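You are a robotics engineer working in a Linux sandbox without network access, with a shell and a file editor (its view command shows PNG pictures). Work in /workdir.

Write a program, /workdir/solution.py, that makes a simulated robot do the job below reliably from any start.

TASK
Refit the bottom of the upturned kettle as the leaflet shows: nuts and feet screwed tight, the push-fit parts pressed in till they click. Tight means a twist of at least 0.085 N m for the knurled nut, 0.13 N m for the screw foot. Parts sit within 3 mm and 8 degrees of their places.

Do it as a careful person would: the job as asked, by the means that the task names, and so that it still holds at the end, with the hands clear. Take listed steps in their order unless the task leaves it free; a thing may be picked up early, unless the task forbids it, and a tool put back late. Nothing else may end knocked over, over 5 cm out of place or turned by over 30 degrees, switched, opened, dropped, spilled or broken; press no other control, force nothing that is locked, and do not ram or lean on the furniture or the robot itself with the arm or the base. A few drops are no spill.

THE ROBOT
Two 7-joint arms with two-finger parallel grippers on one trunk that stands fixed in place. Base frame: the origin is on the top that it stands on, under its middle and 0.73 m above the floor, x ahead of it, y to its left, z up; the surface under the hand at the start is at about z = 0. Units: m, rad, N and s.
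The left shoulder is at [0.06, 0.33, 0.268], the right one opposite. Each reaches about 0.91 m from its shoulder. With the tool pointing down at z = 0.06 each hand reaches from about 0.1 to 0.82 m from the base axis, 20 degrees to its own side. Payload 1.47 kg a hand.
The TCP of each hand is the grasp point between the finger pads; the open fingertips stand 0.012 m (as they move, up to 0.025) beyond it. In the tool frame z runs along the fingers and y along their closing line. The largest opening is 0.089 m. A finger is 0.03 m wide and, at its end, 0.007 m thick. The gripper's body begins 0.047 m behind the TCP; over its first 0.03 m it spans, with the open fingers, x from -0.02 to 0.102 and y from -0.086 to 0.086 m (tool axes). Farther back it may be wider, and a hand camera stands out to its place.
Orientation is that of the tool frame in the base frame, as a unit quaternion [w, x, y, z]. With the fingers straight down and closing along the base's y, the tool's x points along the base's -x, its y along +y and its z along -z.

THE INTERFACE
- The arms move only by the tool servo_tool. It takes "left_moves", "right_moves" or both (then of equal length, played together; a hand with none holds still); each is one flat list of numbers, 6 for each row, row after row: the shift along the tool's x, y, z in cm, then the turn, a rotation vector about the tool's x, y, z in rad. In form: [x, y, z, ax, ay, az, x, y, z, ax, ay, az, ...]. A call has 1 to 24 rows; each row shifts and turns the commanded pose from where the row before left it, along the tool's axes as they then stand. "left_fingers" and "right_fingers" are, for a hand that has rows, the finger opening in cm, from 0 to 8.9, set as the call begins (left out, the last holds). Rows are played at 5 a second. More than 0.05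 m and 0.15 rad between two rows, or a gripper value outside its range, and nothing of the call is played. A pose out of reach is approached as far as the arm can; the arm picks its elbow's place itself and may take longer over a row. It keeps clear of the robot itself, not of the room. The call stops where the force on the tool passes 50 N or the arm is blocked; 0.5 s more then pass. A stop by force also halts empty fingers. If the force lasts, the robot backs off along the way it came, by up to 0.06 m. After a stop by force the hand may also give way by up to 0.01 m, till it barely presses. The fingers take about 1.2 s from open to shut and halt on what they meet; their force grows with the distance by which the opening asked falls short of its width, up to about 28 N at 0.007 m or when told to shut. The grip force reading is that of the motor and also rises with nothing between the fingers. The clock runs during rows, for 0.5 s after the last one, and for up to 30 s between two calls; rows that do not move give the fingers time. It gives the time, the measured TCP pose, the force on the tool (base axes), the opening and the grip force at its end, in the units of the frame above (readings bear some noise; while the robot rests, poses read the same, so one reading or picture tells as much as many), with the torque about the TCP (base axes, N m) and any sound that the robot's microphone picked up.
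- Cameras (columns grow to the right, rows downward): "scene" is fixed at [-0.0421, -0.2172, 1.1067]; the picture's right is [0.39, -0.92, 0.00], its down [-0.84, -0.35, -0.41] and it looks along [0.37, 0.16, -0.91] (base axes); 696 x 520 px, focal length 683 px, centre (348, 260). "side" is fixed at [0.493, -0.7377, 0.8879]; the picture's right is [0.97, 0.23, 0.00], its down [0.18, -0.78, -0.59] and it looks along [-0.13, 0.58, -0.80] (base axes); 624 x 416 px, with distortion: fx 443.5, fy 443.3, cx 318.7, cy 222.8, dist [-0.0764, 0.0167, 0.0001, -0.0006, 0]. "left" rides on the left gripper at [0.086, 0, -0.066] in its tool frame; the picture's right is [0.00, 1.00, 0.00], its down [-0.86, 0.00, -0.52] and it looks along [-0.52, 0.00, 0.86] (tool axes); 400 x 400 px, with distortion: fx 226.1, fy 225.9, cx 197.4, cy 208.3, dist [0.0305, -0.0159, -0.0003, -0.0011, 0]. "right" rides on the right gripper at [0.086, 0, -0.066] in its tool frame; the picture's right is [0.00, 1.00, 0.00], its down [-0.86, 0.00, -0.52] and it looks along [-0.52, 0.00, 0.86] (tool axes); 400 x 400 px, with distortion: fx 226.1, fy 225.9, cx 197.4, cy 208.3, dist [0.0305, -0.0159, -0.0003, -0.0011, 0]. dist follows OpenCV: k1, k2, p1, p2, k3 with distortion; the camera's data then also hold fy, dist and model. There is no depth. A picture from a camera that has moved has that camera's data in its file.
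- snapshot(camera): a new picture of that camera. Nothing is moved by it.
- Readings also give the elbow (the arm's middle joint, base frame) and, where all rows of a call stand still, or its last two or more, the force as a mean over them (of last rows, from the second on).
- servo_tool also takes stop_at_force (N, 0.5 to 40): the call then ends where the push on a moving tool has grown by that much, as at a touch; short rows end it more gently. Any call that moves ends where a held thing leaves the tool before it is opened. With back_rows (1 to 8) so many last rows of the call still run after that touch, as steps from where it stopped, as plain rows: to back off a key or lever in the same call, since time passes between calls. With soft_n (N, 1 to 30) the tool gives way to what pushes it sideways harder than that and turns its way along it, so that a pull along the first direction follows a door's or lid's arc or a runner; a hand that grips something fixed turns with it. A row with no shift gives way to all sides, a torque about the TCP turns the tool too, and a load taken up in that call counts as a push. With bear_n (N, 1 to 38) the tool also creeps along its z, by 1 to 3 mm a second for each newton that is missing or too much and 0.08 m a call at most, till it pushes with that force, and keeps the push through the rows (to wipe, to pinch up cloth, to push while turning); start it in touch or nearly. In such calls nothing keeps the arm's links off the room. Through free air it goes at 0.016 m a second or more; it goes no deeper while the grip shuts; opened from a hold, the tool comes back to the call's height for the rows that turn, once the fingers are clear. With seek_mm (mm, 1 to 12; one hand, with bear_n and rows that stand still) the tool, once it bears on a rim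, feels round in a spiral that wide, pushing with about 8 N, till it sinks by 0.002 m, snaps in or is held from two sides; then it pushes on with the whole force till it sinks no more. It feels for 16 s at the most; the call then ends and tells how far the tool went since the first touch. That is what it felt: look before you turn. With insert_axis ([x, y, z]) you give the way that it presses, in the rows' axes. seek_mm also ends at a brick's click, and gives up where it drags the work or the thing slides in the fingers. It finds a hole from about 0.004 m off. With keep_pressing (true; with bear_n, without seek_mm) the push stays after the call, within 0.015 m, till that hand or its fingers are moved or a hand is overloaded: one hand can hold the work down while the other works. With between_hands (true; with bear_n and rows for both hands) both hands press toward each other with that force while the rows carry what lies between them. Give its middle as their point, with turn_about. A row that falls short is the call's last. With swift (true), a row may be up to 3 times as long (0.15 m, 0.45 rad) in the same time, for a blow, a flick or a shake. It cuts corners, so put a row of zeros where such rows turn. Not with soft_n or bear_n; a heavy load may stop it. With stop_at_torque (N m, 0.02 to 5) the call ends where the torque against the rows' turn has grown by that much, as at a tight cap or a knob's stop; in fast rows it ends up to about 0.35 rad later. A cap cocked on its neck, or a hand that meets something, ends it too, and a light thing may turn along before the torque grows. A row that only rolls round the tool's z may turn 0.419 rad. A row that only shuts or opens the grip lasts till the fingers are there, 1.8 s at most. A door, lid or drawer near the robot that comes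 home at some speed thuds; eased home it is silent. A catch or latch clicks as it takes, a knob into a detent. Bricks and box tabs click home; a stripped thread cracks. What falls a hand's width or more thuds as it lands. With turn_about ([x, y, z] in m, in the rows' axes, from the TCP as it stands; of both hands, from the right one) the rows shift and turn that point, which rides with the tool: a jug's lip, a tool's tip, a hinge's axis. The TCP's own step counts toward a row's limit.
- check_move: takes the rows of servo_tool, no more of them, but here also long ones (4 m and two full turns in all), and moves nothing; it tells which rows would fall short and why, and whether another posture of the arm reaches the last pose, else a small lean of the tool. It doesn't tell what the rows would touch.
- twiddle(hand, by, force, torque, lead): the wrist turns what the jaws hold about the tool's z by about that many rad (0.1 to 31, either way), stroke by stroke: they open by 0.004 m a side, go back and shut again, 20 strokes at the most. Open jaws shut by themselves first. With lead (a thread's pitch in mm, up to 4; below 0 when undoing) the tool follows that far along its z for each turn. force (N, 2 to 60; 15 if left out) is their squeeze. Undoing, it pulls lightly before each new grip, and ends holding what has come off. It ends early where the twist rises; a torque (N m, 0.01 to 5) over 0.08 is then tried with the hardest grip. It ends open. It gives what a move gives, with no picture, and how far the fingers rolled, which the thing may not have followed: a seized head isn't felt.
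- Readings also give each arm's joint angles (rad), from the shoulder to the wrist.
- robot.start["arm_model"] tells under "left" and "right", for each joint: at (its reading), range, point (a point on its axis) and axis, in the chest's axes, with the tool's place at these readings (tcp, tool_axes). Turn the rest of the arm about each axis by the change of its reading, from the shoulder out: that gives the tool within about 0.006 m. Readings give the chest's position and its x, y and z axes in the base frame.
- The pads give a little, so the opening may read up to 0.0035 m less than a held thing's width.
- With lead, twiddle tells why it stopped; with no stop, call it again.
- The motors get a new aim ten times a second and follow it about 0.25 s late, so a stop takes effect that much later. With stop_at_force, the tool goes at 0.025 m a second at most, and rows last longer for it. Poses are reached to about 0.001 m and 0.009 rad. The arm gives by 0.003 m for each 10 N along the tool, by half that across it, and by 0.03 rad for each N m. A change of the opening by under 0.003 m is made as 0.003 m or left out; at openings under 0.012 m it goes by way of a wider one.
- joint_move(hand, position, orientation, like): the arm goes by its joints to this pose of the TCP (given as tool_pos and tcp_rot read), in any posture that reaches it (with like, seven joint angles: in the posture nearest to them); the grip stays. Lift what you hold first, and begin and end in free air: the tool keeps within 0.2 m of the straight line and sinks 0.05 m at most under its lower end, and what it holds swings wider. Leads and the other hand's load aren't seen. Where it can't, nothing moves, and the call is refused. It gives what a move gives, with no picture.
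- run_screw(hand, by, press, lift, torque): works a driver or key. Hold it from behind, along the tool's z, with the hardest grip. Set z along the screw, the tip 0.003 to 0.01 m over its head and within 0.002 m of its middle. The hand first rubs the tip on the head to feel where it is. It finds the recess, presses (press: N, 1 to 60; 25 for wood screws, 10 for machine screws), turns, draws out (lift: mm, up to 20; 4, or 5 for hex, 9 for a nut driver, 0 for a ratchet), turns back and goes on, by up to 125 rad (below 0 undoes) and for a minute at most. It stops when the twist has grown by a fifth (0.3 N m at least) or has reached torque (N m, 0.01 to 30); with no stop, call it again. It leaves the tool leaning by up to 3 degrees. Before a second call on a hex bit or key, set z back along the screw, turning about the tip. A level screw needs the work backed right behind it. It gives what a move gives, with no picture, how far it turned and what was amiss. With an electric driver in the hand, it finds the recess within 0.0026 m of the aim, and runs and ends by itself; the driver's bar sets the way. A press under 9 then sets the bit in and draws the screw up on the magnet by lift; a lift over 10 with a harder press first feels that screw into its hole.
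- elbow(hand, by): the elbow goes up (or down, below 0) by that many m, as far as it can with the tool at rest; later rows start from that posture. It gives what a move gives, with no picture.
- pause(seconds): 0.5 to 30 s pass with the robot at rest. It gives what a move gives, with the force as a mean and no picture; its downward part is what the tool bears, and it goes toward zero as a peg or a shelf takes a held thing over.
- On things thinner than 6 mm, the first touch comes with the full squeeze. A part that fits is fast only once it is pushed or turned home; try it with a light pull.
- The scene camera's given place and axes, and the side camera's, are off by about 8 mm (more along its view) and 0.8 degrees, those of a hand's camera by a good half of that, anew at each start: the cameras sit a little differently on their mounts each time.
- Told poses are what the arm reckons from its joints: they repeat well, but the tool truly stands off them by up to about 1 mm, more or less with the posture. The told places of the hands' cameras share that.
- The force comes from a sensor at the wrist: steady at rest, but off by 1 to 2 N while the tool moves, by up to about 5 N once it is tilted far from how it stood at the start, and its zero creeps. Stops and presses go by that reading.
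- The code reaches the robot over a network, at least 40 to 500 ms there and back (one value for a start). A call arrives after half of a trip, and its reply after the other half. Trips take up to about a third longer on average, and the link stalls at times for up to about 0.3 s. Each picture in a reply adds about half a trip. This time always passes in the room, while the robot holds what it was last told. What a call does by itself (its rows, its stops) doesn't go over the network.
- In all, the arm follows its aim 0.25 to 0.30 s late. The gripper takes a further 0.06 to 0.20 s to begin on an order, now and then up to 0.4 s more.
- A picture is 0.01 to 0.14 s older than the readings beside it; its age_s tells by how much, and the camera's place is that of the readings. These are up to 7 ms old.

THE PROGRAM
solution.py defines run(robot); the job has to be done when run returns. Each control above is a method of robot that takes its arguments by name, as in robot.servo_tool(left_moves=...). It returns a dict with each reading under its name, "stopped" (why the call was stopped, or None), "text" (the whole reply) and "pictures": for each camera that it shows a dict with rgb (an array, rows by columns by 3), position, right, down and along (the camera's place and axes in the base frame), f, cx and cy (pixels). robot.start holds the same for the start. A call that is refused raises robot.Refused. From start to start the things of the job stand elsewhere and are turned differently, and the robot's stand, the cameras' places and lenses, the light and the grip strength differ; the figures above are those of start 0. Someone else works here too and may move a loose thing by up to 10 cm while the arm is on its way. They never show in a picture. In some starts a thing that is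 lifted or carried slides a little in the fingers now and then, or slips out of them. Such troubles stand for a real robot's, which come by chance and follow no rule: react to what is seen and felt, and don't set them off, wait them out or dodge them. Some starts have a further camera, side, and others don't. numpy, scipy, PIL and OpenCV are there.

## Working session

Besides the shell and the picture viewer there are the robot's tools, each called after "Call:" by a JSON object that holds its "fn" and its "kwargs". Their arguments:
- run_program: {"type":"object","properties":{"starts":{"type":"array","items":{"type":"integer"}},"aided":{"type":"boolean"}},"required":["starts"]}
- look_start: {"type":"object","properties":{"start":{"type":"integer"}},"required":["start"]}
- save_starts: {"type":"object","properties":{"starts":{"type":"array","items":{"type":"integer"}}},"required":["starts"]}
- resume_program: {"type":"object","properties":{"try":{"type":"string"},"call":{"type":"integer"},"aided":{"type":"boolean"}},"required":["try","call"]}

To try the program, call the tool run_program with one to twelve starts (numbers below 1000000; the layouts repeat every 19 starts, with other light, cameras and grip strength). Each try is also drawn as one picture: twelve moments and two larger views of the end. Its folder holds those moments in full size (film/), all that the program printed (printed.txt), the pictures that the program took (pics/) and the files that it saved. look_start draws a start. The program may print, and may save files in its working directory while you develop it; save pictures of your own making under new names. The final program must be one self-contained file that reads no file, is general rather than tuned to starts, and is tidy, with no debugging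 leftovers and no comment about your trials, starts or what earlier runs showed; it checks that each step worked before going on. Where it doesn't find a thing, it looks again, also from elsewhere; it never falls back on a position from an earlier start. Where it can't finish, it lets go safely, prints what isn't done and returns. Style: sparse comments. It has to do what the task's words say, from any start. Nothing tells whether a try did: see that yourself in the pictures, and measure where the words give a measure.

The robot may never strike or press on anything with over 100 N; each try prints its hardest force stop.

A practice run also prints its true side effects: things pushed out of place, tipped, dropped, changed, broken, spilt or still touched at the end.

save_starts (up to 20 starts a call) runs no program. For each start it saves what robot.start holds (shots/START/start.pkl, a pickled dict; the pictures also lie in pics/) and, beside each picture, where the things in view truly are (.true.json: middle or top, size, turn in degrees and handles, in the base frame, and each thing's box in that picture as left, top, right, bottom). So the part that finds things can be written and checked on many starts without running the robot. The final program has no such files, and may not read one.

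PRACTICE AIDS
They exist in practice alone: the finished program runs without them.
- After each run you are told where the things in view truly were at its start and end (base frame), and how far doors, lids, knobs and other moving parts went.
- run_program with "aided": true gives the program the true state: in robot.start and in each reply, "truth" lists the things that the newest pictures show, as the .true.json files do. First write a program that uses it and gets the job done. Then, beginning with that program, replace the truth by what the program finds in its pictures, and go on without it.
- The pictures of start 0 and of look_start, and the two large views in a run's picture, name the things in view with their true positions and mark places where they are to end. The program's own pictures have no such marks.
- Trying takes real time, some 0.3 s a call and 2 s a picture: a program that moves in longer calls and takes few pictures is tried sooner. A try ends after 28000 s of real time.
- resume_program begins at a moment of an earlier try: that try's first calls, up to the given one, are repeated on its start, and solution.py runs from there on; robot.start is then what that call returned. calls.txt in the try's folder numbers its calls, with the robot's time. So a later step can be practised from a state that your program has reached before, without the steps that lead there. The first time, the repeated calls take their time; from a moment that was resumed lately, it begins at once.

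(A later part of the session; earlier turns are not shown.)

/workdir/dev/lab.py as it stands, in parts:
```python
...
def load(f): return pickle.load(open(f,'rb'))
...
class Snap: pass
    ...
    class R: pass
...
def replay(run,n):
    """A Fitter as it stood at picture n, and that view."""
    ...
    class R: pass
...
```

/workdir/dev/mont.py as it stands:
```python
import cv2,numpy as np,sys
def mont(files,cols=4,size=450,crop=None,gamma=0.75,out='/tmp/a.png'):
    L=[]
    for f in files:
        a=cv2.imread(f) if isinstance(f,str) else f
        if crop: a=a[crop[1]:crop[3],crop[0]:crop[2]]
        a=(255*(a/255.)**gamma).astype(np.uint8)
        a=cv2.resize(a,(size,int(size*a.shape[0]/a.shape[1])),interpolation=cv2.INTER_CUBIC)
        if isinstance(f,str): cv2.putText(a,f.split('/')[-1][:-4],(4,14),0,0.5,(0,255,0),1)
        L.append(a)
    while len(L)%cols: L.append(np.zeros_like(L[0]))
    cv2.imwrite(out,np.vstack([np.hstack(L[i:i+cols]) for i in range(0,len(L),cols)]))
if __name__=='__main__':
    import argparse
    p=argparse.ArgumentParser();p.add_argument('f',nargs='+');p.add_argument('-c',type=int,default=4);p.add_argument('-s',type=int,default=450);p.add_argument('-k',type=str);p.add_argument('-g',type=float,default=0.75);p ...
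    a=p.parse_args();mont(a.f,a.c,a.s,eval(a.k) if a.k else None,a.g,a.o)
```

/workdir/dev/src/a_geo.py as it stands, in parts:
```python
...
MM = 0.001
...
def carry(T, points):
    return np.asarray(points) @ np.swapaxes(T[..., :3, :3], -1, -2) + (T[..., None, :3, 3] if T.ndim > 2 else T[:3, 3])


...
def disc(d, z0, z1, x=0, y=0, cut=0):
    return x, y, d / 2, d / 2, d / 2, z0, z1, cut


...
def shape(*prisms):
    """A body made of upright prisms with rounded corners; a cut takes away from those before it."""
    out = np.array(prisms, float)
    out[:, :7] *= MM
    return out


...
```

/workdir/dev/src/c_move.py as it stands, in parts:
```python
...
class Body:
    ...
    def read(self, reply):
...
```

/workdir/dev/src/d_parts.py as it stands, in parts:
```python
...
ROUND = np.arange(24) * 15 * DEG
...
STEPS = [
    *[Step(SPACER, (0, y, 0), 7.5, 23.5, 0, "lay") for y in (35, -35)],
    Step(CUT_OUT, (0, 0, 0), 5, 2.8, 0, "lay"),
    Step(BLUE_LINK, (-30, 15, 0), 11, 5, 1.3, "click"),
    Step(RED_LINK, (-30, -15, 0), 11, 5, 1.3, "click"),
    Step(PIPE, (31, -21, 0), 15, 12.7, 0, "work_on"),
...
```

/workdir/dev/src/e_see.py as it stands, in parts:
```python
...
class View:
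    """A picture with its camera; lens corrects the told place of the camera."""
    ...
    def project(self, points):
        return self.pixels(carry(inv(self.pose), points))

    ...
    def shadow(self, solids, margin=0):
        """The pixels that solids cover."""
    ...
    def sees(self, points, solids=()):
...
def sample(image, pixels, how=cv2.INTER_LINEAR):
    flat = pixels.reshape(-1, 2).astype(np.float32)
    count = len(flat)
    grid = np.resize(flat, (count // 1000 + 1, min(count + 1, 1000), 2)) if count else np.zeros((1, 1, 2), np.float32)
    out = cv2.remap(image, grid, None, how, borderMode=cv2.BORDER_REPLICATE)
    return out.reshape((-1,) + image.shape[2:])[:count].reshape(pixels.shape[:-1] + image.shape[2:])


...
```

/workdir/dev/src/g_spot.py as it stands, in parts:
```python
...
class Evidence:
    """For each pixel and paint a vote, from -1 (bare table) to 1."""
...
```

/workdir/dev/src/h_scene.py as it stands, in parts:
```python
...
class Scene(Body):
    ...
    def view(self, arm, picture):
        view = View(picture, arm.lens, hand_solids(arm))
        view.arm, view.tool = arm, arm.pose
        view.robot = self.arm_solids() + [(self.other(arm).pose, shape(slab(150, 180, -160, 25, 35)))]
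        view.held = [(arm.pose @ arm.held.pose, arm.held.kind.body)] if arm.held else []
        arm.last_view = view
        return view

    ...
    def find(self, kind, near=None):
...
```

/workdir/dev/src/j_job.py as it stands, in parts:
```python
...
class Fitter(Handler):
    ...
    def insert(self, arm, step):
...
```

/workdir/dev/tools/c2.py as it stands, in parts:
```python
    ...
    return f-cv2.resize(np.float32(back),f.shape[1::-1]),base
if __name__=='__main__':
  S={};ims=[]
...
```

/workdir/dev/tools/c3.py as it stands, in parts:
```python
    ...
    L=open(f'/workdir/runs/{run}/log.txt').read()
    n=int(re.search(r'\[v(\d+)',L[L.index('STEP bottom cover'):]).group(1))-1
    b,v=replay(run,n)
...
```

View /tmp/u4.png

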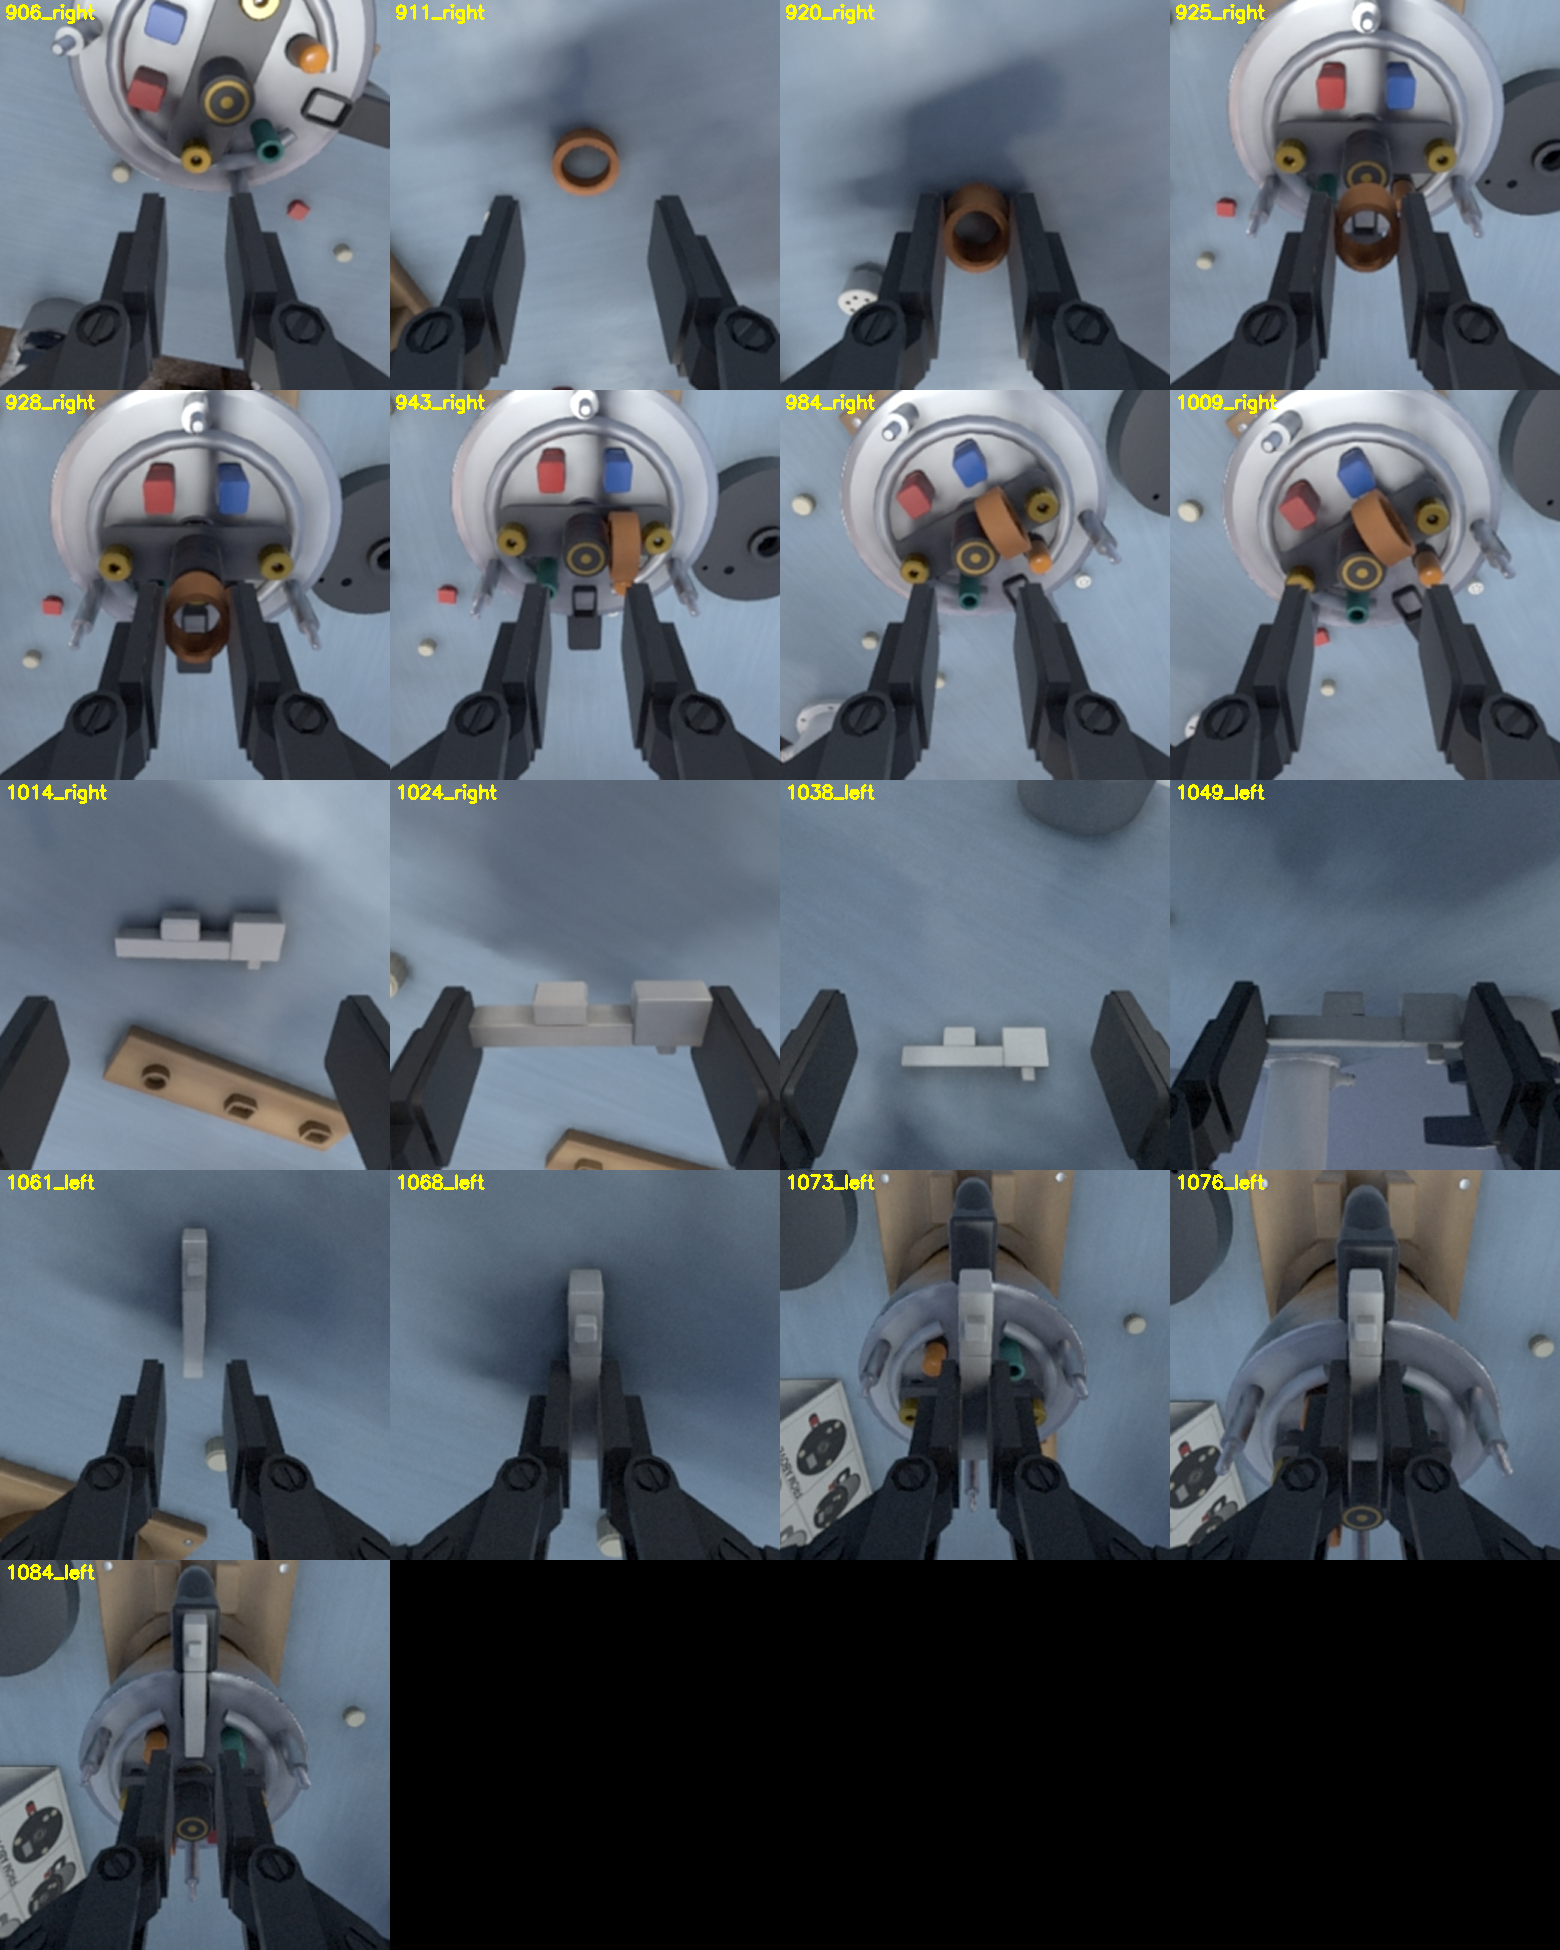

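```bash
cd /workdir && cat dev/res.py && sed -n 1,135p dev/src/g_spot.py
```

```text
"""res.py RUN n 'body of work(self)' : builds solution.py to resume from picture n of a run."""
import sys,pickle,base64,zlib,glob,re
run,n,body=sys.argv[1],int(sys.argv[2]),sys.argv[3]
p=pickle.load(open(f'/workdir/runs/{run}/v{n:03d}.pkl','rb'))
blob=base64.b64encode(zlib.compress(pickle.dumps((p['scene'],p['hand'],p['state'],pickle.load(open(f'/workdir/runs/{run}/model.pkl','rb')))))).decode()
src=''.join(open(f).read() for f in sorted(glob.glob('/workdir/dev/src/*.py')))+open('/workdir/dev/x_keep.py').read()
src+=f'''
import base64
SC, HAND, STATE, MODEL = pickle.loads(zlib.decompress(base64.b64decode("{blob}")))
KN = {{k.name: k for k in KINDS + [COVER]}}
_run = run
def run(robot):
    class R:
        Refused = robot.Refused
        start = {{**STATE, **robot.start, 'arm_model': MODEL}}
        def __getattr__(self, name): return getattr(robot, name)
    _run(R())
def work(self):
    b, sc = self, SC
    b.kettle, b.leaflet, b.walls, b.room, b.bare = sc['kettle'], sc['leaflet'], sc['walls'], sc['room'], sc['bare']
    b.fitted = STEPS[:sc['fitted']]; b.loose = [Thing(KN[k], T, t) for k, T, t in sc['loose']]
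    for a, q in zip(b.arms, sc['parking']): a.lens = sc['lens'][a.name]; a.parking = q
    arm = b.arms[HAND == 'right']; step = STEPS[min(sc['fitted'], 17)]
    if sc['held']: t = Thing(KN[sc['held'][0]], sc['held'][1], 1); t.width = sc['held'][2]; arm.hold(t)
    self.look(self.other(arm)); self.look(arm)
'''+''.join('    '+l+'\n' for l in body.split('\n'))+'Fitter.work = work\n'
open('/workdir/solution.py','w').write(src);compile(src,'s','exec')
print([l for l in open(f'/workdir/runs/{run}/log.txt') if f'[v{n:03d}' in l])


# ---------------------------------------------------------------- finding the parts

# Each paint against the table's colour: hue and its spread (degrees), strength and its spread (logarithmic).
PAINTS = {"white": (44, 9, 0.19, 0.3), "beige": (53, 7, 0.3, 0.22), "brass": (68, 9, 0.9, 0.45), "amber": (53, 6, 1.1, 0.3),
          "rubber": (40, 6, 0.78, 0.25), "brown": (27, 8, 0.58, 0.35), "red": (7, 10, 1.05, 0.45), "green": (155, 22, 0.42, 0.5),
          "blue": (-114, 22, 0.5, 0.5), "wood": (45, 6, 0.6, 0.25), "dark": (25, 40, 0.14, 0.5)}
CLOSE = 0.215
TINT_MIX = np.float32([[1, 0, 1 / 12], [-1, 1, 1 / 12], [0, -1, 1 / 12]])


class Thing:
    def __init__(self, kind, pose, trust):
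        self.kind, self.pose, self.trust = kind, pose, trust
        self.rivals, self.evidence, self.eyes = [], [], []
        self.propped = self.doubtful = self.measured = self.expected = False
        self.shifts = self.misses = 0
        self.width = self.shown = None

    @property
    def middle(self):
        return carry(self.pose, self.kind.middle)

    @property
    def solid(self):
        return self.pose, self.kind.body

    @property
    def weight(self):
        return self.trust * max(self.kind.extent) ** 0.4

    @property
    def upright(self):
        return self.pose[2, 2] > 0.97

    @property
    def open_above(self):
        return self.kind is COVER and self.pose[2, 2] < 0

    def filling(self):
        """Points that fill the thing."""
        low, high = bounds(self.kind.body)
        points = np.stack(np.meshgrid(*np.linspace(low, high, 11).T), -1).reshape(-1, 3)
        return carry(self.pose, points[depth(self.kind.body, points) < 0.2 * MM])


def tints(view, clear):
    """How each pixel's colour (two numbers) and lightness differ from the table round it."""
    logs = np.log(cv2.GaussianBlur(view.rgb, (0, 0), 0.8) + 8) @ TINT_MIX
    small, clear = cv2.resize(logs, None, fx=0.25, fy=0.25, interpolation=cv2.INTER_AREA), clear[2::4, 2::4]
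    usual = np.median(small[clear], 0)
    plain = clear & (size((small - usual)[..., :2]) < 0.15)
    filled = small[tuple(ndimage.distance_transform_edt(~plain, return_distances=False, return_indices=True))]
    table = (cv2.medianBlur(np.uint8(np.clip((filled - usual) * 300 + 128, 0, 255)), 29) - 128.0) / 300 + usual
    for _ in range(2):
        weight = np.float32(clear & (size(small - table) < 0.05))[..., None] * np.ones(3)
        table = (cv2.GaussianBlur(small * weight, (0, 0), 3) + 0.03 * table) / (cv2.GaussianBlur(weight, (0, 0), 3) + 0.03)
    return logs - cv2.resize(np.float32(table), logs.shape[1::-1])


class Evidence:
    """For each pixel and paint a vote, from -1 (bare table) to 1."""

    def __init__(self, view, clear):
        self.view, self.clear = view, clear
        tint = tints(view, clear)
        colour = size(tint[..., :2])
        strength = np.hypot(colour, np.minimum(tint[..., 2], 0) * 0.5 * (colour < 0.25))
        peak = np.maximum(cv2.dilate(strength, np.ones((4, 4), np.uint8)), 0.13)
        peak = np.where(strength > 0.25, np.minimum(peak, 1.6 * strength), peak)
        self.filled = np.clip((strength / peak - 0.52) * 6, -1, 1) * clear
        hue = np.degrees(np.arctan2(tint[..., 1], tint[..., 0]))
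        self.votes = {}
        for paint, (own, spread, strong, leeway) in PAINTS.items():
            miss = (wrap(hue - own, 360) / spread) ** 2 + (np.log(peak / strong) / leeway) ** 2
            if paint in ("white", "beige", "dark"):
                miss += (np.maximum(tint[..., 2] + 0.04 if paint == "dark" else -tint[..., 2] - 0.06, 0) / 0.04) ** 2
            match = np.exp(-miss / 2)
            if paint == "dark":
                match = np.maximum(match, np.interp(tint[..., 2], (-0.15, -0.1), (1, 0)) * (colour < 0.2))
            self.votes[paint] = np.float32(np.minimum(self.filled, 0) + np.maximum(self.filled, 0) * match)

    def stamps(self, kind, poses):
        """For each pose: the corner of a patch of the picture, and which prism shows in each of its pixels."""
        eyes = carry(np.linalg.inv(poses), self.view.pose[None, :3, 3])[:, 0]
        rims = []
        for prism in kind.body:
            rim = outline(prism, max(prism[2:4]) / 2.5)[0]
            rims.append(self.view.project(carry(poses, np.vstack([np.c_[rim, np.full(len(rim), np.clip(z, 0, kind.extent[2]))] for z in prism[5:7]]))))
        every = np.concatenate(rims, 1)
        centres = np.c_[kind.body[:, :2], kind.body[:, 5:7].mean(1)]
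        for i, eye in enumerate(eyes):
            corner = np.floor(every[i].min(0)).astype(int) - 5
            stamp = np.zeros(np.minimum(every[i].max(0) - corner + 6, 900).astype(int)[::-1], np.uint8)
            for j in np.argsort(-size(centres - eye)):
                if not kind.body[j, 7]:
                    cv2.fillConvexPoly(stamp, cv2.convexHull(np.int32(16 * shrunk(rims[j][i] - corner))), int(j) + 1, shift=4)
            if kind is SEAL:
                ends = [cv2.fillConvexPoly(0 * stamp, np.int32(16 * (end - corner)), 1, shift=4) for end in np.split(rims[1][i], 2)]
                stamp[ends[0] & ends[1] > 0] = 0
            yield corner, stamp

    def rate(self, kind, corner, stamp, reach=0):
        """The votes for a stamp at each shift within reach."""
        wide = np.array(stamp.shape[::-1]) + 2 * reach
        total = 0
        for paint in set(kind.paints):
            own = np.float32([0] + [paint == other for other in kind.paints])[stamp]
            total = total + cv2.matchTemplate(patch(self.votes[paint], corner - reach, wide), own, cv2.TM_CCORR)
        return total

    def candidates(self, kind, pixel, area):
        """The best pose for each way of resting that fits a patch of the kind's paint."""
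        for rest, period in kind.rests:
            origin = self.view.on_level(pixel, carry(rest, kind.middle)[2])[0] * (1, 1, 0)
            spacing = np.clip(0.005 / size(kind.extent[:2]) * 2, 0.08, 0.3)
            poses = np.array([at(*origin, yaw) @ rest for yaw in np.linspace(0, period, int(period / spacing) + 1, endpoint=False)])
            best = (0,)
            for pose, (corner, stamp) in zip(poses, self.stamps(kind, poses)):
                covers = np.count_nonzero(stamp)
                if not 0.12 * covers < area < 4 * covers:
                    break
                reach = int(2 + 0.5 * np.sqrt(covers))
                _, score, _, shift = cv2.minMaxLoc(self.rate(kind, corner, stamp, reach))
                if score > best[0]:
                    best = score, pose, corner, np.array(shift) - reach, stamp
            if best[0]:
                score, pose, corner, shift, stamp = best
                middle = carry(pose, kind.middle)
                pose = moved(pose, self.view.on_level(self.view.project(middle) + shift, middle[2])[0] - middle)
                yield score * (1 if rest is kind.rests[0][0] else 0.94), kind, pose, corner + shift, stamp

    def quality(self, kind, corner, stamp, lenient):
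        """Votes inside count for a thing; its paint running on round it, and pixels not seen, count against it."""
```

```bash
cd /workdir && sed -n 1,175p dev/src/i_grasp.py; grep -n "STEP coupler seal" -A22 runs/066_start164/log.txt | cut -c1-120
```

```text
# ---------------------------------------------------------------- planning grasps

PAD_GAP = 1.7 * MM


class Plan:
    """A way to a tool pose: by the joints to the hover pose, then straight in."""

    def __init__(self, cost, arm, goal, hover, posture, opening, tag):
        self.cost, self.arm, self.goal, self.hover, self.posture, self.opening, self.tag = cost, arm, goal, hover, posture, opening, tag
        self.way = (hover - goal)[:3, 3] / apart(hover, goal)


class Grasp:
    """A tool pose in a part's frame; lay is the turn to set the part down in, None where it goes to the kettle."""

    def __init__(self, pose, width, cost=0.0, lay=None):
        self.pose, self.width, self.cost, self.lay = pose, width, cost, lay
        self.onward = None


def closings(kind, up):
    """The level lines that a part can be pinched along: prism, frame (y along the line, z up) and width."""
    for prism, axes in kind.pinches:
        low, high = bounds(prism)
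        if axes != "r":
            lines = [np.eye(3)["xyz".index(axis)] for axis in axes]
        elif abs(up[2]) > 0.7:
            lines = np.c_[np.cos(ROUND), np.sin(ROUND), 0 * ROUND][:12]
        else:
            lines = [np.cross(UP, up) / size(up[:2])]
        for line in lines:
            if abs(line @ up) < 0.45:
                ahead = np.cross(line, up) / size(np.cross(line, up))
                T = at(*(low + high) / 2)
                T[:3, :3] = np.c_[ahead, line, np.cross(ahead, line)]
                yield prism, T, 2 * prism[0, 2] if axes == "r" else np.abs(line) @ (high - low)


def fitting_grasps(step):
    """Grasps from straight above on the upright part."""
    for _, T, width in closings(step.kind, UP):
        if width < 0.05:
            for half in 0, np.pi:
                yield Grasp(at(*T[:2, 3], step.tip + fingertip(width), heading(T) + half) @ DOWN, width)


def moving_grasps(thing, righting, cramped=False):
    """Grasps to set a part down elsewhere: as it lies or, with the hand leaning one way and then the other,
    a quarter turn nearer upright. For a cramped place there are also grasps with the pads' edges."""
    kind, up = thing.kind, thing.pose[2, :3]
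    filling = carry(inv(thing.pose), thing.filling())
    face = np.mgrid[-16:16.1, 0:1, -16:16.1].reshape(3, -1).T * MM
    aside, deep = np.mgrid[-20:20.1, -5:14:0.5].reshape(2, -1) * MM
    zones = np.digitize(aside, (-0.012, -0.006, 0.006, 0.012)) * 2 + (deep > 0.003) if cramped else 0 * aside
    for prism, T, width in closings(kind, up):
        touch = face[depth(prism, carry(T, face + (0, width / 2 - 0.25 * MM, 0))) < 0]
        points = carry(inv(T), filling)
        turns = [0] if not righting else [turn for turn in (np.pi / 2, -np.pi / 2) if (spin(y=turn) @ inv(T))[2, 2] > up[2] + 0.5]
        for turn in turns:
            leans = -np.sign(turn) * np.array([30, 36, 45, 54, 60]) if turn else np.array([0, 20, -20, 35, -35, 50, -50, 60, -60])
            for lean in leans * DEG:
                x, _, z = (touch @ spin(y=lean)[:3, :3]).T
                covered = ((np.abs(x - aside[:, None]) < PAD - MM) & (z > -deep[:, None]) & (z < 0.024 - deep[:, None])).sum(1) / len(touch)
                before, after = (-aside * np.sin(a) - deep * np.cos(a) - PAD * abs(np.sin(a)) - carry(spin(y=b), points)[:, 2].min()
                                 for a, b in ((lean, 0), (lean + turn, turn)))
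                drop = np.maximum(PAD_GAP - after, 0)
                cost = 0.7 / (covered + 0.02) + 20 * np.abs(aside) + 0.8 * lean ** 2 + (drop > 0) + drop * (300 + 900 * (kind.extent[2] > 0.02))
                cost += 3 * (kind is PILOT and width > 0.02)
                for floor, zone in itertools.product((PAD_GAP,) if turn or cramped else (PAD_GAP, 0.005, 0.008), set(zones)):
                    allowed = (before >= floor) & (covered > 0.13) & (zones == zone)
                    i = np.where(allowed, cost, np.inf).argmin()
                    if allowed[i]:
                        for half in 0, np.pi:
                            pose = T @ spin(y=lean) @ at(aside[i], 0, fingertip(width) - deep[i], half) @ DOWN
                            lay = (spin(y=turn) @ inv(T) if turn else thing.pose).copy()
                            lay[:3, 3] = 0
                            if carry(at(z=drop[i]) @ kind.resting(lay) @ pose, palm_balls(width + 0.012)[:, :3]).T[2].min() > 0.026:
                                yield Grasp(pose, width, cost[i], lay)


def wall_grasps():
    """Grasps on the wall of the upturned cover; near a screw hole they keep clear of its notch."""
    for hole, aside, half in itertools.product((60, 180, 300), (-28, -14, 0, 14, 28), (-90, 90)):
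        yield Grasp(at(yaw=(hole + aside) * DEG) @ at(0.0713, 0, 0.02 - fingertip(0.005), half * DEG), 0.005, lay=UPRIGHT)


class Planner(Scene):
    def __init__(self, robot):
        super().__init__(robot)
        self.seating = {}
        self.tried = []
        self.stay = 1.5

    def fine_gap(self, poses, opening):
        """How far the hand keeps from everything but the table under its fingers."""
        near = [thing.solid for thing in self.loose if size(poses[:, :3, 3] - thing.middle).min() < 0.2 and not thing.open_above]
        solids = self.room + near + [(self.kettle, KETTLE_BULK), (self.kettle, self.assembly())]
        fingers, palm = finger_balls(opening), palm_balls(opening)
        return np.minimum(clearance(solids, carry(poses, fingers[:, :3]), fingers[:, 3], 0.01),
                          clearance(solids + [TABLE], carry(poses, palm[:, :3]), palm[:, 3] + 0.004, 0.01))

    def plans(self, arms, goals, opening, costs=None, tags=None):
        """Plans for those tool poses that can be reached, straight down or along the fingers."""
        goals = np.array(goals)
        gaps = self.fine_gap(goals, opening)
        free = np.flatnonzero(gaps > 0.3 * MM)
        leaning = free[goals[free, 2, 2] > -0.98]
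        index, ways = np.r_[free, leaning], np.vstack([np.tile(UP, (len(free), 1)), -goals[leaning, :3, 2]])
        if not len(index):
            return []
        goals, gaps, rise = goals[index], gaps[index], np.full(len(index), 0.05)
        for _ in range(12):
            cramped = self.hand_gap(arms[0], moved(goals, ways * rise[:, None]), opening) < 0.012
            rise += 0.01 * cramped
            if not cramped.any():
                break
        for share in 0.12, 0.3, 0.5, 0.75:
            gaps = np.minimum(gaps, self.fine_gap(moved(goals, ways * rise[:, None] * share), opening))
        keep = np.flatnonzero(~cramped & (gaps > 0.3 * MM))
        hovers = moved(goals, ways * rise[:, None])
        out = []
        for arm in arms if len(keep) else []:
            for k, q, cost in zip(keep, *self.postures(arm, hovers[keep], opening, [goals[keep]])):
                cost += 400 * max(0.0055 - gaps[k], 0) + 8 * rise[k] + (0 if costs is None else costs[index[k]])
                cost += sum(3 for old in self.tried if old.arm is arm and apart(old.goal, goals[k]) < 0.025 and size(turn_of(inv(old.goal) @ goals[k])) < 0.5)
                if np.isfinite(cost):
                    out.append(Plan(cost, arm, goals[k], hovers[k], q, opening, index[k] if tags is None else tags[index[k]]))
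        return out

    def stands_at(self, arm, pose):
        return apart(arm.pose, pose) < 0.016 and size(turn_of(inv(arm.pose) @ pose)) < 0.22

    def cheapest(self, plans):
        """The best plan; one whose hover pose the hand already has counts for more."""
        return min(filter(None, plans), key=lambda plan: plan.cost - self.stay * self.stands_at(plan.arm, plan.hover), default=None)

    def seat_plans(self, arms, step, grasp):
        """Plans to bring a part in this grasp to its seat, at each turn that suits it."""
        yaws = np.arange(0, 2 * np.pi - 0.01, step.kind.period or 15 * DEG)
        return self.plans(arms, [self.kettle @ step.seat @ at(yaw=yaw) @ grasp.pose for yaw in yaws], grasp.width + 0.006)

    def best_grasp(self, thing, grasps, arms):
        best = None
        grasps = sorted(grasps, key=lambda grasp: grasp.cost)
        for margin, extra in (0.012, 0), (0.007, 2.5):
            for first in range(0, len(grasps), 48):
                for width in {round(grasp.width, 4) for grasp in grasps[first:first + 48]}:
                    some = [grasp for grasp in grasps[first:first + 48] if round(grasp.width, 4) == width]
                    if best is None or some[0].cost + extra < best.cost + self.stay - 0.5:
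                        costs = [grasp.cost + extra for grasp in some]
                        plans = self.plans(arms, [thing.pose @ grasp.pose for grasp in some], min(width + margin, 0.0885), costs, some)
                        if thing.kind is COVER:  # one that leans is drawn away from its prop
                            plans = [plan for plan in plans if plan.way @ plan.goal[:3, 2] < -0.97]
                        best = self.cheapest(plans + [best])
        return best

    def seating_grasps(self, arm, step):
        """The grasps with which an arm can bring the step's part to its seat."""
        if self.seating.get(arm, (None,))[0] is not step:
            grasps, onward, load, arm.load = list(fitting_grasps(step)), {}, arm.load, arm.load[:0]
            for grasp in grasps:
                key = round((heading(grasp.pose) + 1e-3) % step.kind.period, 2) if step.kind.period else 0
                if key not in onward:
                    onward[key] = min(self.seat_plans([arm], step, grasp), key=lambda plan: plan.cost, default=None)
                grasp.onward = onward[key]
                grasp.cost = grasp.onward.cost if grasp.onward else np.inf
            self.seating[arm], arm.load = (step, [grasp for grasp in grasps if grasp.onward]), load
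        return self.seating[arm][1]

    def plan_grasp(self, thing, step):
        """The grasp that takes a part to its seat or, failing that, one that brings it nearer to being so taken."""
        if thing.kind is COVER and thing.pose[2, 2] < 0.9999:
361: 1249.7  836 STEP coupler seal
362- 1249.7  836 plan coupler seal right cost 2.17 1.69 lean 0 final [ 504.2 -309.8    5.4] [0. 0. 1.]
363- 1257.6  841 [v081 right real 1342 cpu 94]
364- 1257.6  841 scan [('coupler seal', [505.0, -307.0, 5.0], 0.71)]
365- 1257.6  841 decide 1 False [(1.27, 'coupler seal', [0.0, 0.0, 1.0])]
366- 1257.6  841 plan coupler seal right cost 2.09 1.69 lean 0 final [ 505.7 -306.9    5.3] [0. 0. 1.]
367- 1267.2  847 STOPPED stopped in row 1 (right hand): the held thing left the tool; the commanded pose is now the meas
368- 1267.2  847 pick width 20.1 of 31.0 off [ 0.23 -0.48 -0.63]
369- 1268.4  849 [v082 right real 1349 cpu 94]
370- 1275.1  854 [v083 right real 1356 cpu 94]
371- 1275.1  854 kettle [456.54 -69.73] -91.82 0.67
372- 1277.8  857 [v084 right real 1359 cpu 95]
373- 1277.8  857 kettle [456.41 -69.86] -91.85 0.67
374- 1277.8  857 slid -1.0 [0.  1.5]
375- 1281.4  859 over [1.00e-02 4.20e-01 2.96e+01]
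376- 1282.8  860 down [-0.09 -0.28 24.3 ] limit 25.3
377- 1292.7  869 [v085 right real 1375 cpu 96]
378- 1292.7  869 kettle [456.7  -69.89] -91.62 0.6
379- 1292.7  869 seal lean 2 0.83
380- 1302.9  876 top [ 0.2   0.79 22.24]
381- 1302.9  876 top pressed 22.24 [ 0.1  0.2 -0.1] 13.5
382- 1304.8  878 work 4 [ 0.2   0.09 22.04] [-0.9 -0.5  3.7]
383- 1306.3  879 work 5 [ 0.5   0.29 20.64] [1.1 0.2 3.2]
```

```bash
cd /workdir && sed -n 175,235p dev/src/i_grasp.py; grep -n "    def \|^def \|^class " dev/src/h_scene.py | tr '\n' ';' | cut -c1-2500; echo; sed -n '/def assembly/,/^$/p;/def track_kettle/,/^$/p;/def look(/,/^$/p;/def solids/,/^$/p;/def evidence/,/^$/p' dev/src/h_scene.py
cat > /tmp/u5.py <<'E'
import sys; sys.path.insert(0,'/workdir/dev')
from lab import *
import re
def v183(n):
    p=json.load(open(f'/workdir/runs/068_start183/pics/{n}_right.json')); p['rgb']=cv2.imread(f'/workdir/runs/068_start183/pics/{n}_right.png')[...,::-1]
    return View(p)
vs=[v183(n) for n in (943,984,1009)]
for run in ('066_start160','066_start162','066_start154','067_start170','067_start171','067_start175','067_start177'):
    L=open(f'/workdir/runs/{run}/log.txt').read(); n=int(re.findall(r'\[v(\d+)',L[:L.find('seal lean')])[-1]); vs.append(replay(run,n)[1])
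ims=[]
for v in vs:
    e=Evidence(v,~v.shadow(v.screens,2)); a=np.uint8(255*(v.rgb[...,::-1]/255)**0.7); b=cv2.cvtColor(np.uint8((e.votes['rubber']+1)*127),cv2.COLOR_GRAY2BGR)
    ims.append(cv2.resize(np.vstack([a[130:280,120:280],b[130:280,120:280]]),None,fx=1.7,fy=1.7))
cv2.imwrite('/tmp/u5.png',np.vstack([np.hstack(ims[:5]),np.hstack(ims[5:])]))
E
python3 /tmp/u5.py
```

```text
        if thing.kind is COVER and thing.pose[2, 2] < 0.9999:
            by_boss = [Grasp(grasp.pose, grasp.width, lay=UPRIGHT) for grasp in fitting_grasps(step)]
            return self.best_grasp(thing, wall_grasps() if thing.open_above else by_boss, self.arms)
        plan = None
        if not thing.propped:
            righting = [] if thing.upright else list(moving_grasps(thing, True))
            choices = [self.seating_grasps(arm, step) if thing.upright else righting for arm in self.arms]
            plan = self.cheapest([self.best_grasp(thing, grasps, [arm]) for arm, grasps in zip(self.arms, choices)])
        excess = plan.cost - min(grasp.cost for grasps in choices for grasp in grasps) if plan else np.inf
        if excess > 2.5 + 3 * thing.shifts:
            shift = self.best_grasp(thing, moving_grasps(thing, False), self.arms)
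            if shift and shift.cost + 0.5 < excess:
                return shift
        return plan or self.best_grasp(thing, moving_grasps(thing, False, True), self.arms)

    def free_spots(self, arms, kind):
        """Bare places on the table with room for the hand, the best first."""
        radius = size(kind.extent[:2]) / 2
        tall = self.room + [(self.kettle, KETTLE_HULL)] + [(at(*arm.base), shape(disc(150, 0, 300))) for arm in self.arms]
        column = self.cells[:, None] + UP * np.array([[0.01], [0.15]])
        roomy = clearance(tall, column, 0.0, 0.16)
        around = clearance([thing.solid for thing in self.loose], column[:, :1], radius, 0.06)
        bare = np.array([self.bare[size(self.cells - cell) < radius + 0.022].all() for cell in self.cells])
        cost = 1.5 * size((self.cells - arms[0].pose[:3, 3])[:, :2]) - 7 * roomy - 14 * around
        cost += sum(5 * np.maximum(np.abs(size(self.cells - arm.base) - 0.38) - 0.08, 0) for arm in arms)
        cost += 3 * (~bare | (np.abs(self.cells[:, 1]) + radius > 0.54)) + 9 * (around < 0.02) + 9 * (roomy < 0.05 + radius)
        spots = []
        for _ in range(6):
            spots.append((self.cells[cost.argmin()], cost.min()))
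            cost = cost + 9 * (size(self.cells - spots[-1][0]) < 0.07)
        return spots

    def onward_costs(self, step, places, resting):
        """What it costs to take a part again from each place."""
        if resting[2, 2] > 0.97:
            options = [(arm, grasp) for arm in self.arms for grasp in self.seating_grasps(arm, step)[:4 if step.kind.period else 1]]
        else:
            grasps = sorted(moving_grasps(Thing(step.kind, resting, 1), True), key=lambda grasp: grasp.cost)
            options = [(arm, grasp) for arm in self.arms for grasp in grasps[:3]]
        costs, loads = np.full(len(places), 15.0), [arm.load for arm in self.arms]
        for arm, grasp in options:
            arm.load = arm.load[:0]
            for plan in self.plans([arm], places @ resting @ grasp.pose, min(grasp.width + 0.012, 0.0885)):
                costs[plan.tag] = min(costs[plan.tag], plan.cost + grasp.cost)
        self.arms[0].load, self.arms[1].load = loads
        return costs if step.kind.period or abs(resting[2, 2]) < 0.97 else np.repeat(costs.reshape(-1, 12).min(1), 12)

    def plan_put(self, arm, step, lay):
        """Where to set the held part down, so that it can be taken well from there. The plan's tag is the part as it will lie."""
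        held = arm.held
        resting = held.kind.resting(lay)
        tool = resting @ inv(held.pose)
        drop = max(PAD_GAP - 0.7 * MM - carry(tool, [(x, 0, fingertip(held.width)) for x in (-PAD, PAD)])[:, 2].min(), 0)
        spots = self.free_spots([arm] if self.seating_grasps(arm, step) else [arm, self.other(arm)], held.kind)
        places = np.array([at(*spot[:2], 0, yaw) for spot, _ in spots for yaw in ROUND[::2]])
        costs = np.repeat([cost for _, cost in spots], 12) + self.onward_costs(step, places, resting)
        things = [Thing(held.kind, place @ resting, 0.6) for place in places]
        plans = self.plans([arm], moved(places @ tool, drop * UP), min(held.width + 0.012, 0.0885), costs, things)
        if not plans:
            raise Trouble("no place to set the %s down" % held.kind.name)
        return self.cheapest(plans)
10:def eye_pose(target, distance, yaw, tilt):;16:def family(thing):;20:def confusable(one, other):;28:class Scene(Body):;31:    def __init__(self, robot):;46:    def solids(self):;49:    def known(self, kind):;52:    def assembly(self):;60:    def arm_solids(self):;67:    def view(self, arm, picture):;75:    def look(self, arm):;81:    def go(self, arm, goal, posture=None):;85:    def map_room(self, views, margin):;96:    def get_bearings(self):;121:    def calibrate(self, arm):;148:    def table_mask(self, view):;158:    def well_seen(self, view, points):;162:    def in_reach(self, points):;167:    def scan(self, view):;183:        def gone(thing):;211:    def scan_cover(self, view, clear):;215:        def share_shown(pose):;234:    def survey(self, enough, distance=0.3, near=None):;268:    def look_round(self, thing):;291:    def dismiss(self, thing):;295:    def check_alike(self, kind):;303:    def find(self, kind, near=None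):;314:    def examine(self, arm, thing):;339:    def track_kettle(self, view, span=0.004):;

    def solids(self):
        return [(self.kettle, KETTLE_HULL), LOW_THINGS] + [thing.solid for thing in self.known(COVER)]

    def assembly(self):
        """The kettle's top with the parts fitted so far, as one shape."""
        kinds = [step.kind for step in self.fitted]
        covered = COVER in kinds
        shown = self.fitted[kinds.index(SWITCH_ARM):] if covered else self.fitted
        bodies = [step.kind.body + np.r_[step.seat[:2, 3], 0, 0, 0, step.seat[2, 3], step.seat[2, 3], 0] for step in shown[::-1]]
        return np.vstack(bodies + [KETTLE[[0, -3, -2, -1]] if covered else KETTLE])

    def look(self, arm):
        self.call("pause", seconds=0.5)
        reply = self.robot.snapshot(camera=arm.name)
        keep(self, arm, reply)  # DEV
        return self.view(arm, reply["pictures"][arm.name])

    def track_kettle(self, view, span=0.004):
        """Measures the kettle anew, since it is loose in its cradle."""
        body = self.assembly()
        pose = search([view], body, self.kettle, grid(FLAT, (span, 0.001), (span, 0.001), (8 * span, 0.016)), view.held, every=2)
        pose, agree, _ = refine([view], body, pose, others=view.held)
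        note("kettle", (pose[:2, 3] / MM).round(2), round(heading(pose) / DEG, 2), round(agree, 2))  # DEV
        if agree > 0.33:
            self.kettle = pose
        elif span < 0.01:
            self.track_kettle(view, 0.012)
        else:
            raise Trouble("the kettle is not where it was")
```

View /tmp/u5.png

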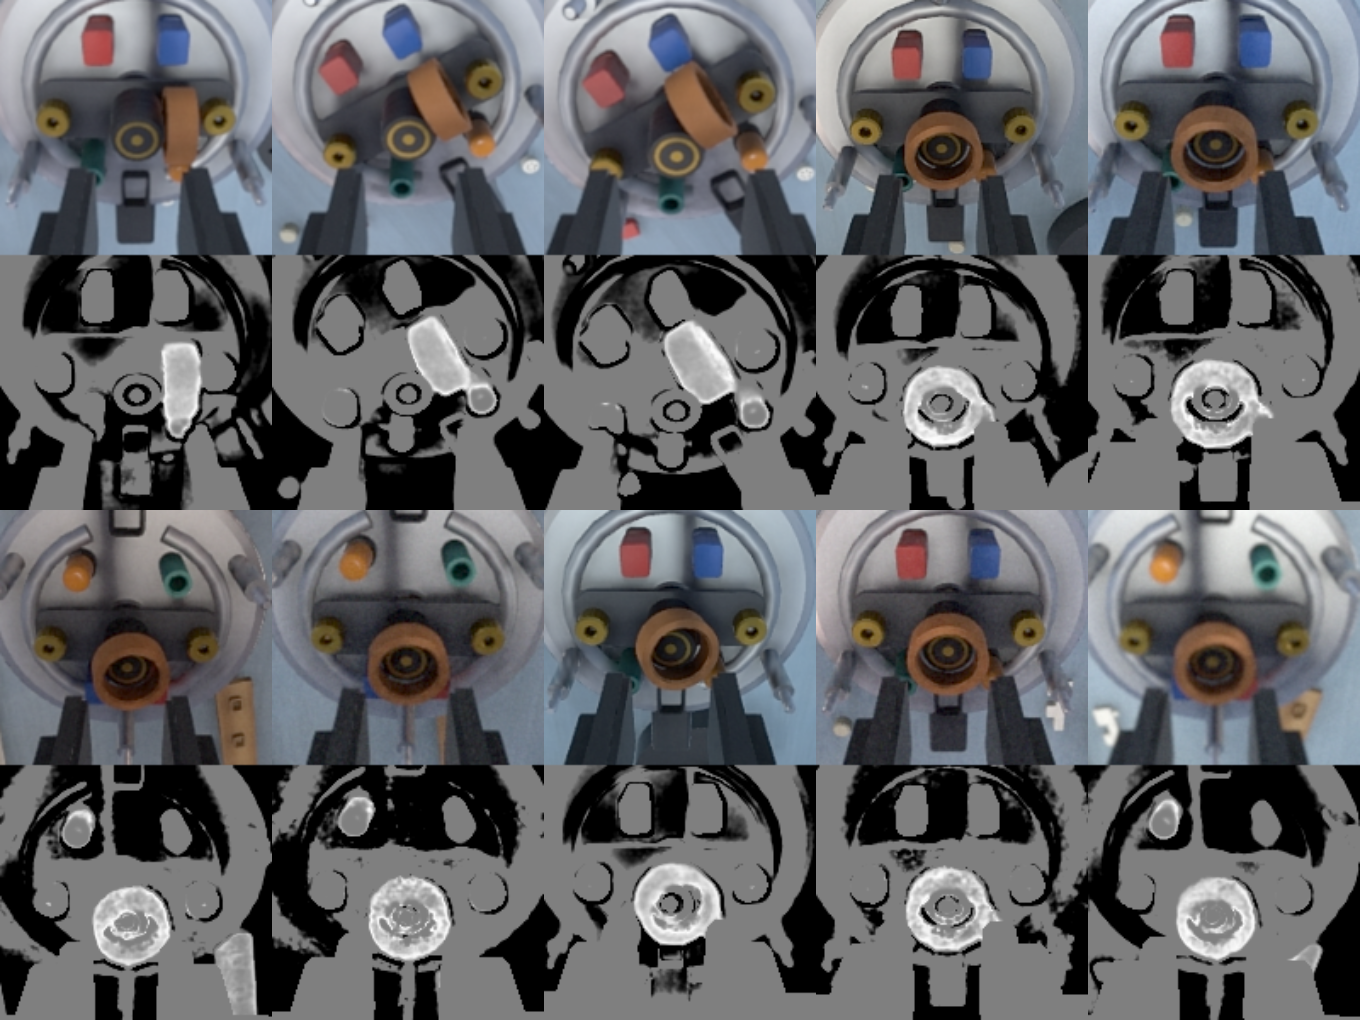

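```bash
cd /workdir && sed -n '8,15p;60,84p;268,337p' dev/src/h_scene.py; cat > /tmp/u6.py <<'E'
import sys; sys.path.insert(0,'/workdir/dev')
from lab import *
import re
from multiprocessing import Pool
def ring_share(self, view, step):
    rubber, seat = Evidence(view, ~view.shadow(view.screens, 2)).votes["rubber"], self.kettle @ step.seat
    coupler = [(seat, shape(disc(20, 0, step.meets / MM)))]
    out=[]
    for height in np.arange(0, step.meets, 0.002):
        ring = carry(seat, np.c_[0.0135 * np.cos(ROUND), 0.0135 * np.sin(ROUND), 0 * ROUND + height + 0.008])
        ring = ring[view.sees(ring, coupler)]
        out.append((sample(rubber, view.project(ring)) > 0.06).sum() / max(len(ring), 1))
    return max(out)
def job(run):
    L=open(run+'/log.txt').read(); i=L.find('seal lean'); j=L.find('STEP switch arm'); out=[]
    if i<0 or j<0: return out
    for n in [re.findall(r'\[v(\d+)',L[:i])[-1]]+re.findall(r'\[v(\d+)',L[i:j]):
        if not os.path.exists(f'{run}/v{n}.pkl'): continue
        b,v=replay(run[14:],int(n)); b.fitted=STEPS[:10]; out.append((ring_share(b,v,STEPS[10]),run[14:],int(n)))
    return out
if __name__=='__main__':
    with Pool(2) as P: R=sum(P.map(job,sorted(sum([glob.glob('/workdir/runs/'+g) for g in ('055_*','058_*','061_*','066_*','067_*')],[]))),[])
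    R.sort(); print(len(R)); print(R[:15]); print(np.percentile([r[0] for r in R],[5,25,50]))
E
python3 /tmp/u6.py
```

```text
def eye_pose(target, distance, yaw, tilt):
    """The tool pose from which the hand's camera looks at a target; at a tilt of 31 degrees it looks straight down."""
    T = at(*target, yaw) @ spin(y=tilt) @ DOWN
    return moved(T, -T[:3, :3] @ (EYE_AXIS * distance + CAMERA))


    def arm_solids(self):
        out = []
        for arm in self.arms:
            centres = arm.link_centres(arm.chain(arm.q[None]))[0] / MM
            out.append((at(), shape(*[disc(2 * r, max(z - r, 0), z + r, x, y) for (x, y, z), r in zip(centres, LINKS[:, 4])], disc(140, 0, 14, *arm.base[:2] / MM))))
        return out

    def view(self, arm, picture):
        view = View(picture, arm.lens, hand_solids(arm))
        view.arm, view.tool = arm, arm.pose
        view.robot = self.arm_solids() + [(self.other(arm).pose, shape(slab(150, 180, -160, 25, 35)))]
        view.held = [(arm.pose @ arm.held.pose, arm.held.kind.body)] if arm.held else []
        arm.last_view = view
        return view

    def look(self, arm):
        self.call("pause", seconds=0.5)
        reply = self.robot.snapshot(camera=arm.name)
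        keep(self, arm, reply)  # DEV
        return self.view(arm, reply["pictures"][arm.name])

    def go(self, arm, goal, posture=None):
        self.park(self.other(arm))
        self.travel(arm, goal, posture)

    def look_round(self, thing):
        """Goes to where a thing shows from another side."""
        eyes = [evidence.view.pose[:3, 3] for evidence in thing.evidence] + thing.eyes
        options, from_above = [], thing.kind in self.upset and not any(steep(eye, thing) for eye in eyes)
        for arm in [thing.evidence[-1].view.arm] if thing.evidence else self.arms:
            goals = np.array([eye_pose(thing.middle, distance, yaw, tilt * DEG) for yaw in ROUND[::2]
                              for distance, tilt in ((0.165, 0), (0.175, 20), (0.185, 31), (0.19, 45), (0.19, -12))])
            Q, costs = self.postures(arm, goals, 0.04)
            costs[self.hand_gap(arm, goals, 0.04) < 0.01] = np.inf
            for goal, q, cost in zip(goals, Q, costs):
                eye = carry(goal, CAMERA)
                if np.isfinite(cost) and not blocked(KETTLE_HULL, carry(inv(self.kettle), thing.middle[None]), carry(inv(self.kettle), eye))[0]:
                    cost += sum(40 * max(0.13 - size(eye - other), 0) for other in eyes) + 9 * (from_above and not steep(eye, thing))
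                    options.append((cost, arm, goal, q))
        if not options:
            self.dismiss(thing)
            raise Trouble("no good view of the %s" % thing.kind.name)
        _, arm, goal, q = min(options, key=lambda option: option[0])
        thing.eyes.append(carry(goal, CAMERA))
        self.fingers(arm, 0.04)
        self.go(arm, goal, q)
        return arm

    def dismiss(self, thing):
        self.loose = [old for old in self.loose if old is not thing]
        self.refuted.append(thing.middle)

    def check_alike(self, kind):
        """Looks closely at what may have been mistaken for something else from afar."""
        alike = [thing for thing in self.loose if ALIKE.get(kind, kind) is family(thing) and not thing.measured]
        needed = [step.kind for step in STEPS[len(self.fitted):]]
        for thing in sorted(alike, key=lambda thing: (needed.count(thing.kind) - len(self.known(thing.kind)), thing.trust)):
            if not self.known(kind) and thing in self.loose:
                self.examine(self.look_round(thing), thing)

    def find(self, kind, near=None):
        for distance, place in [(0.23, near)] * (near is not None) + [(0.3, None), (0.3, None), (0.2, None)]:
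            if place is None:
                self.check_alike(kind)
            if not self.known(kind):
                self.sought, self.seen[:] = kind, False
                self.survey(lambda: self.known(kind), max(distance, 0.3 * (kind is COVER)), place)
        if not self.known(kind):
            raise Lost("no %s is to be seen" % kind.name)
        return self.known(kind)[0]

    def examine(self, arm, thing):
        """Takes a close look at a thing; returns it as it is now, or None where it is no longer there."""
        view = self.look(arm)
        found = [new for new in self.scan(view) if family(new) is family(thing)]
        new = min(found, key=lambda new: size(new.middle - thing.middle), default=None)
        if new is None or size(new.middle - thing.middle) > 0.012 + 0.3 * max(thing.kind.extent):
            if thing in self.loose and thing.misses < 2 and new is None:
                thing.misses += 1
                thing.doubtful = not thing.measured
                return thing
            self.dismiss(thing)
            return None
        self.loose = [old for old in self.loose if old is not thing or old is new]
        if new.kind is COVER:
            new.pose = sharpen([view], COVER, new.pose, 0.0015)
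        elif new.evidence:
            others = [old.solid for old in self.loose if old is not new and old.kind is not COVER]
            new.propped = clearance(others, new.filling()[None], 0.0)[0] < 1.5 * MM
            if size(new.middle - thing.middle) < 0.014:
                new.evidence = [old for old in thing.evidence if old.view.arm is arm and apart(old.view.pose, view.pose) > 0.04][-2:] + new.evidence
                new.rivals += [thing] * thing.expected
            decide(new, thing.kind in self.upset and not thing.expected)
        new.measured = True
        return new if new.kind is thing.kind else None
125
[(np.float64(0.8823529411764706), '067_start168', 91), (np.float64(0.9166666666666666), '058_start135', 81), (np.float64(0.9411764705882353), '055_start114', 93), (np.float64(0.9411764705882353), '055_start115', 88), (np.float64(0.9411764705882353), '055_start117', 93), (np.float64(0.9411764705882353), '055_start119', 87), (np.float64(0.9411764705882353), '055_start120', 85), (np.float64(0.9411764705882353), '055_start121', 100), (np.float64(0.9411764705882353), '055_start122', 120), (np.float64(0.9411764705882353), '055_start124', 85), (np.float64(0.9411764705882353), '055_start125', 88), (np.float64(0.9411764705882353), '058_start127', 85), (np.float64(0.9411764705882353), '058_start128', 90), (np.float64(0.9411764705882353), '058_start129', 91), (np.float64(0.9411764705882353), '058_start130', 88)]
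[0.941 0.941 1.   ]
```

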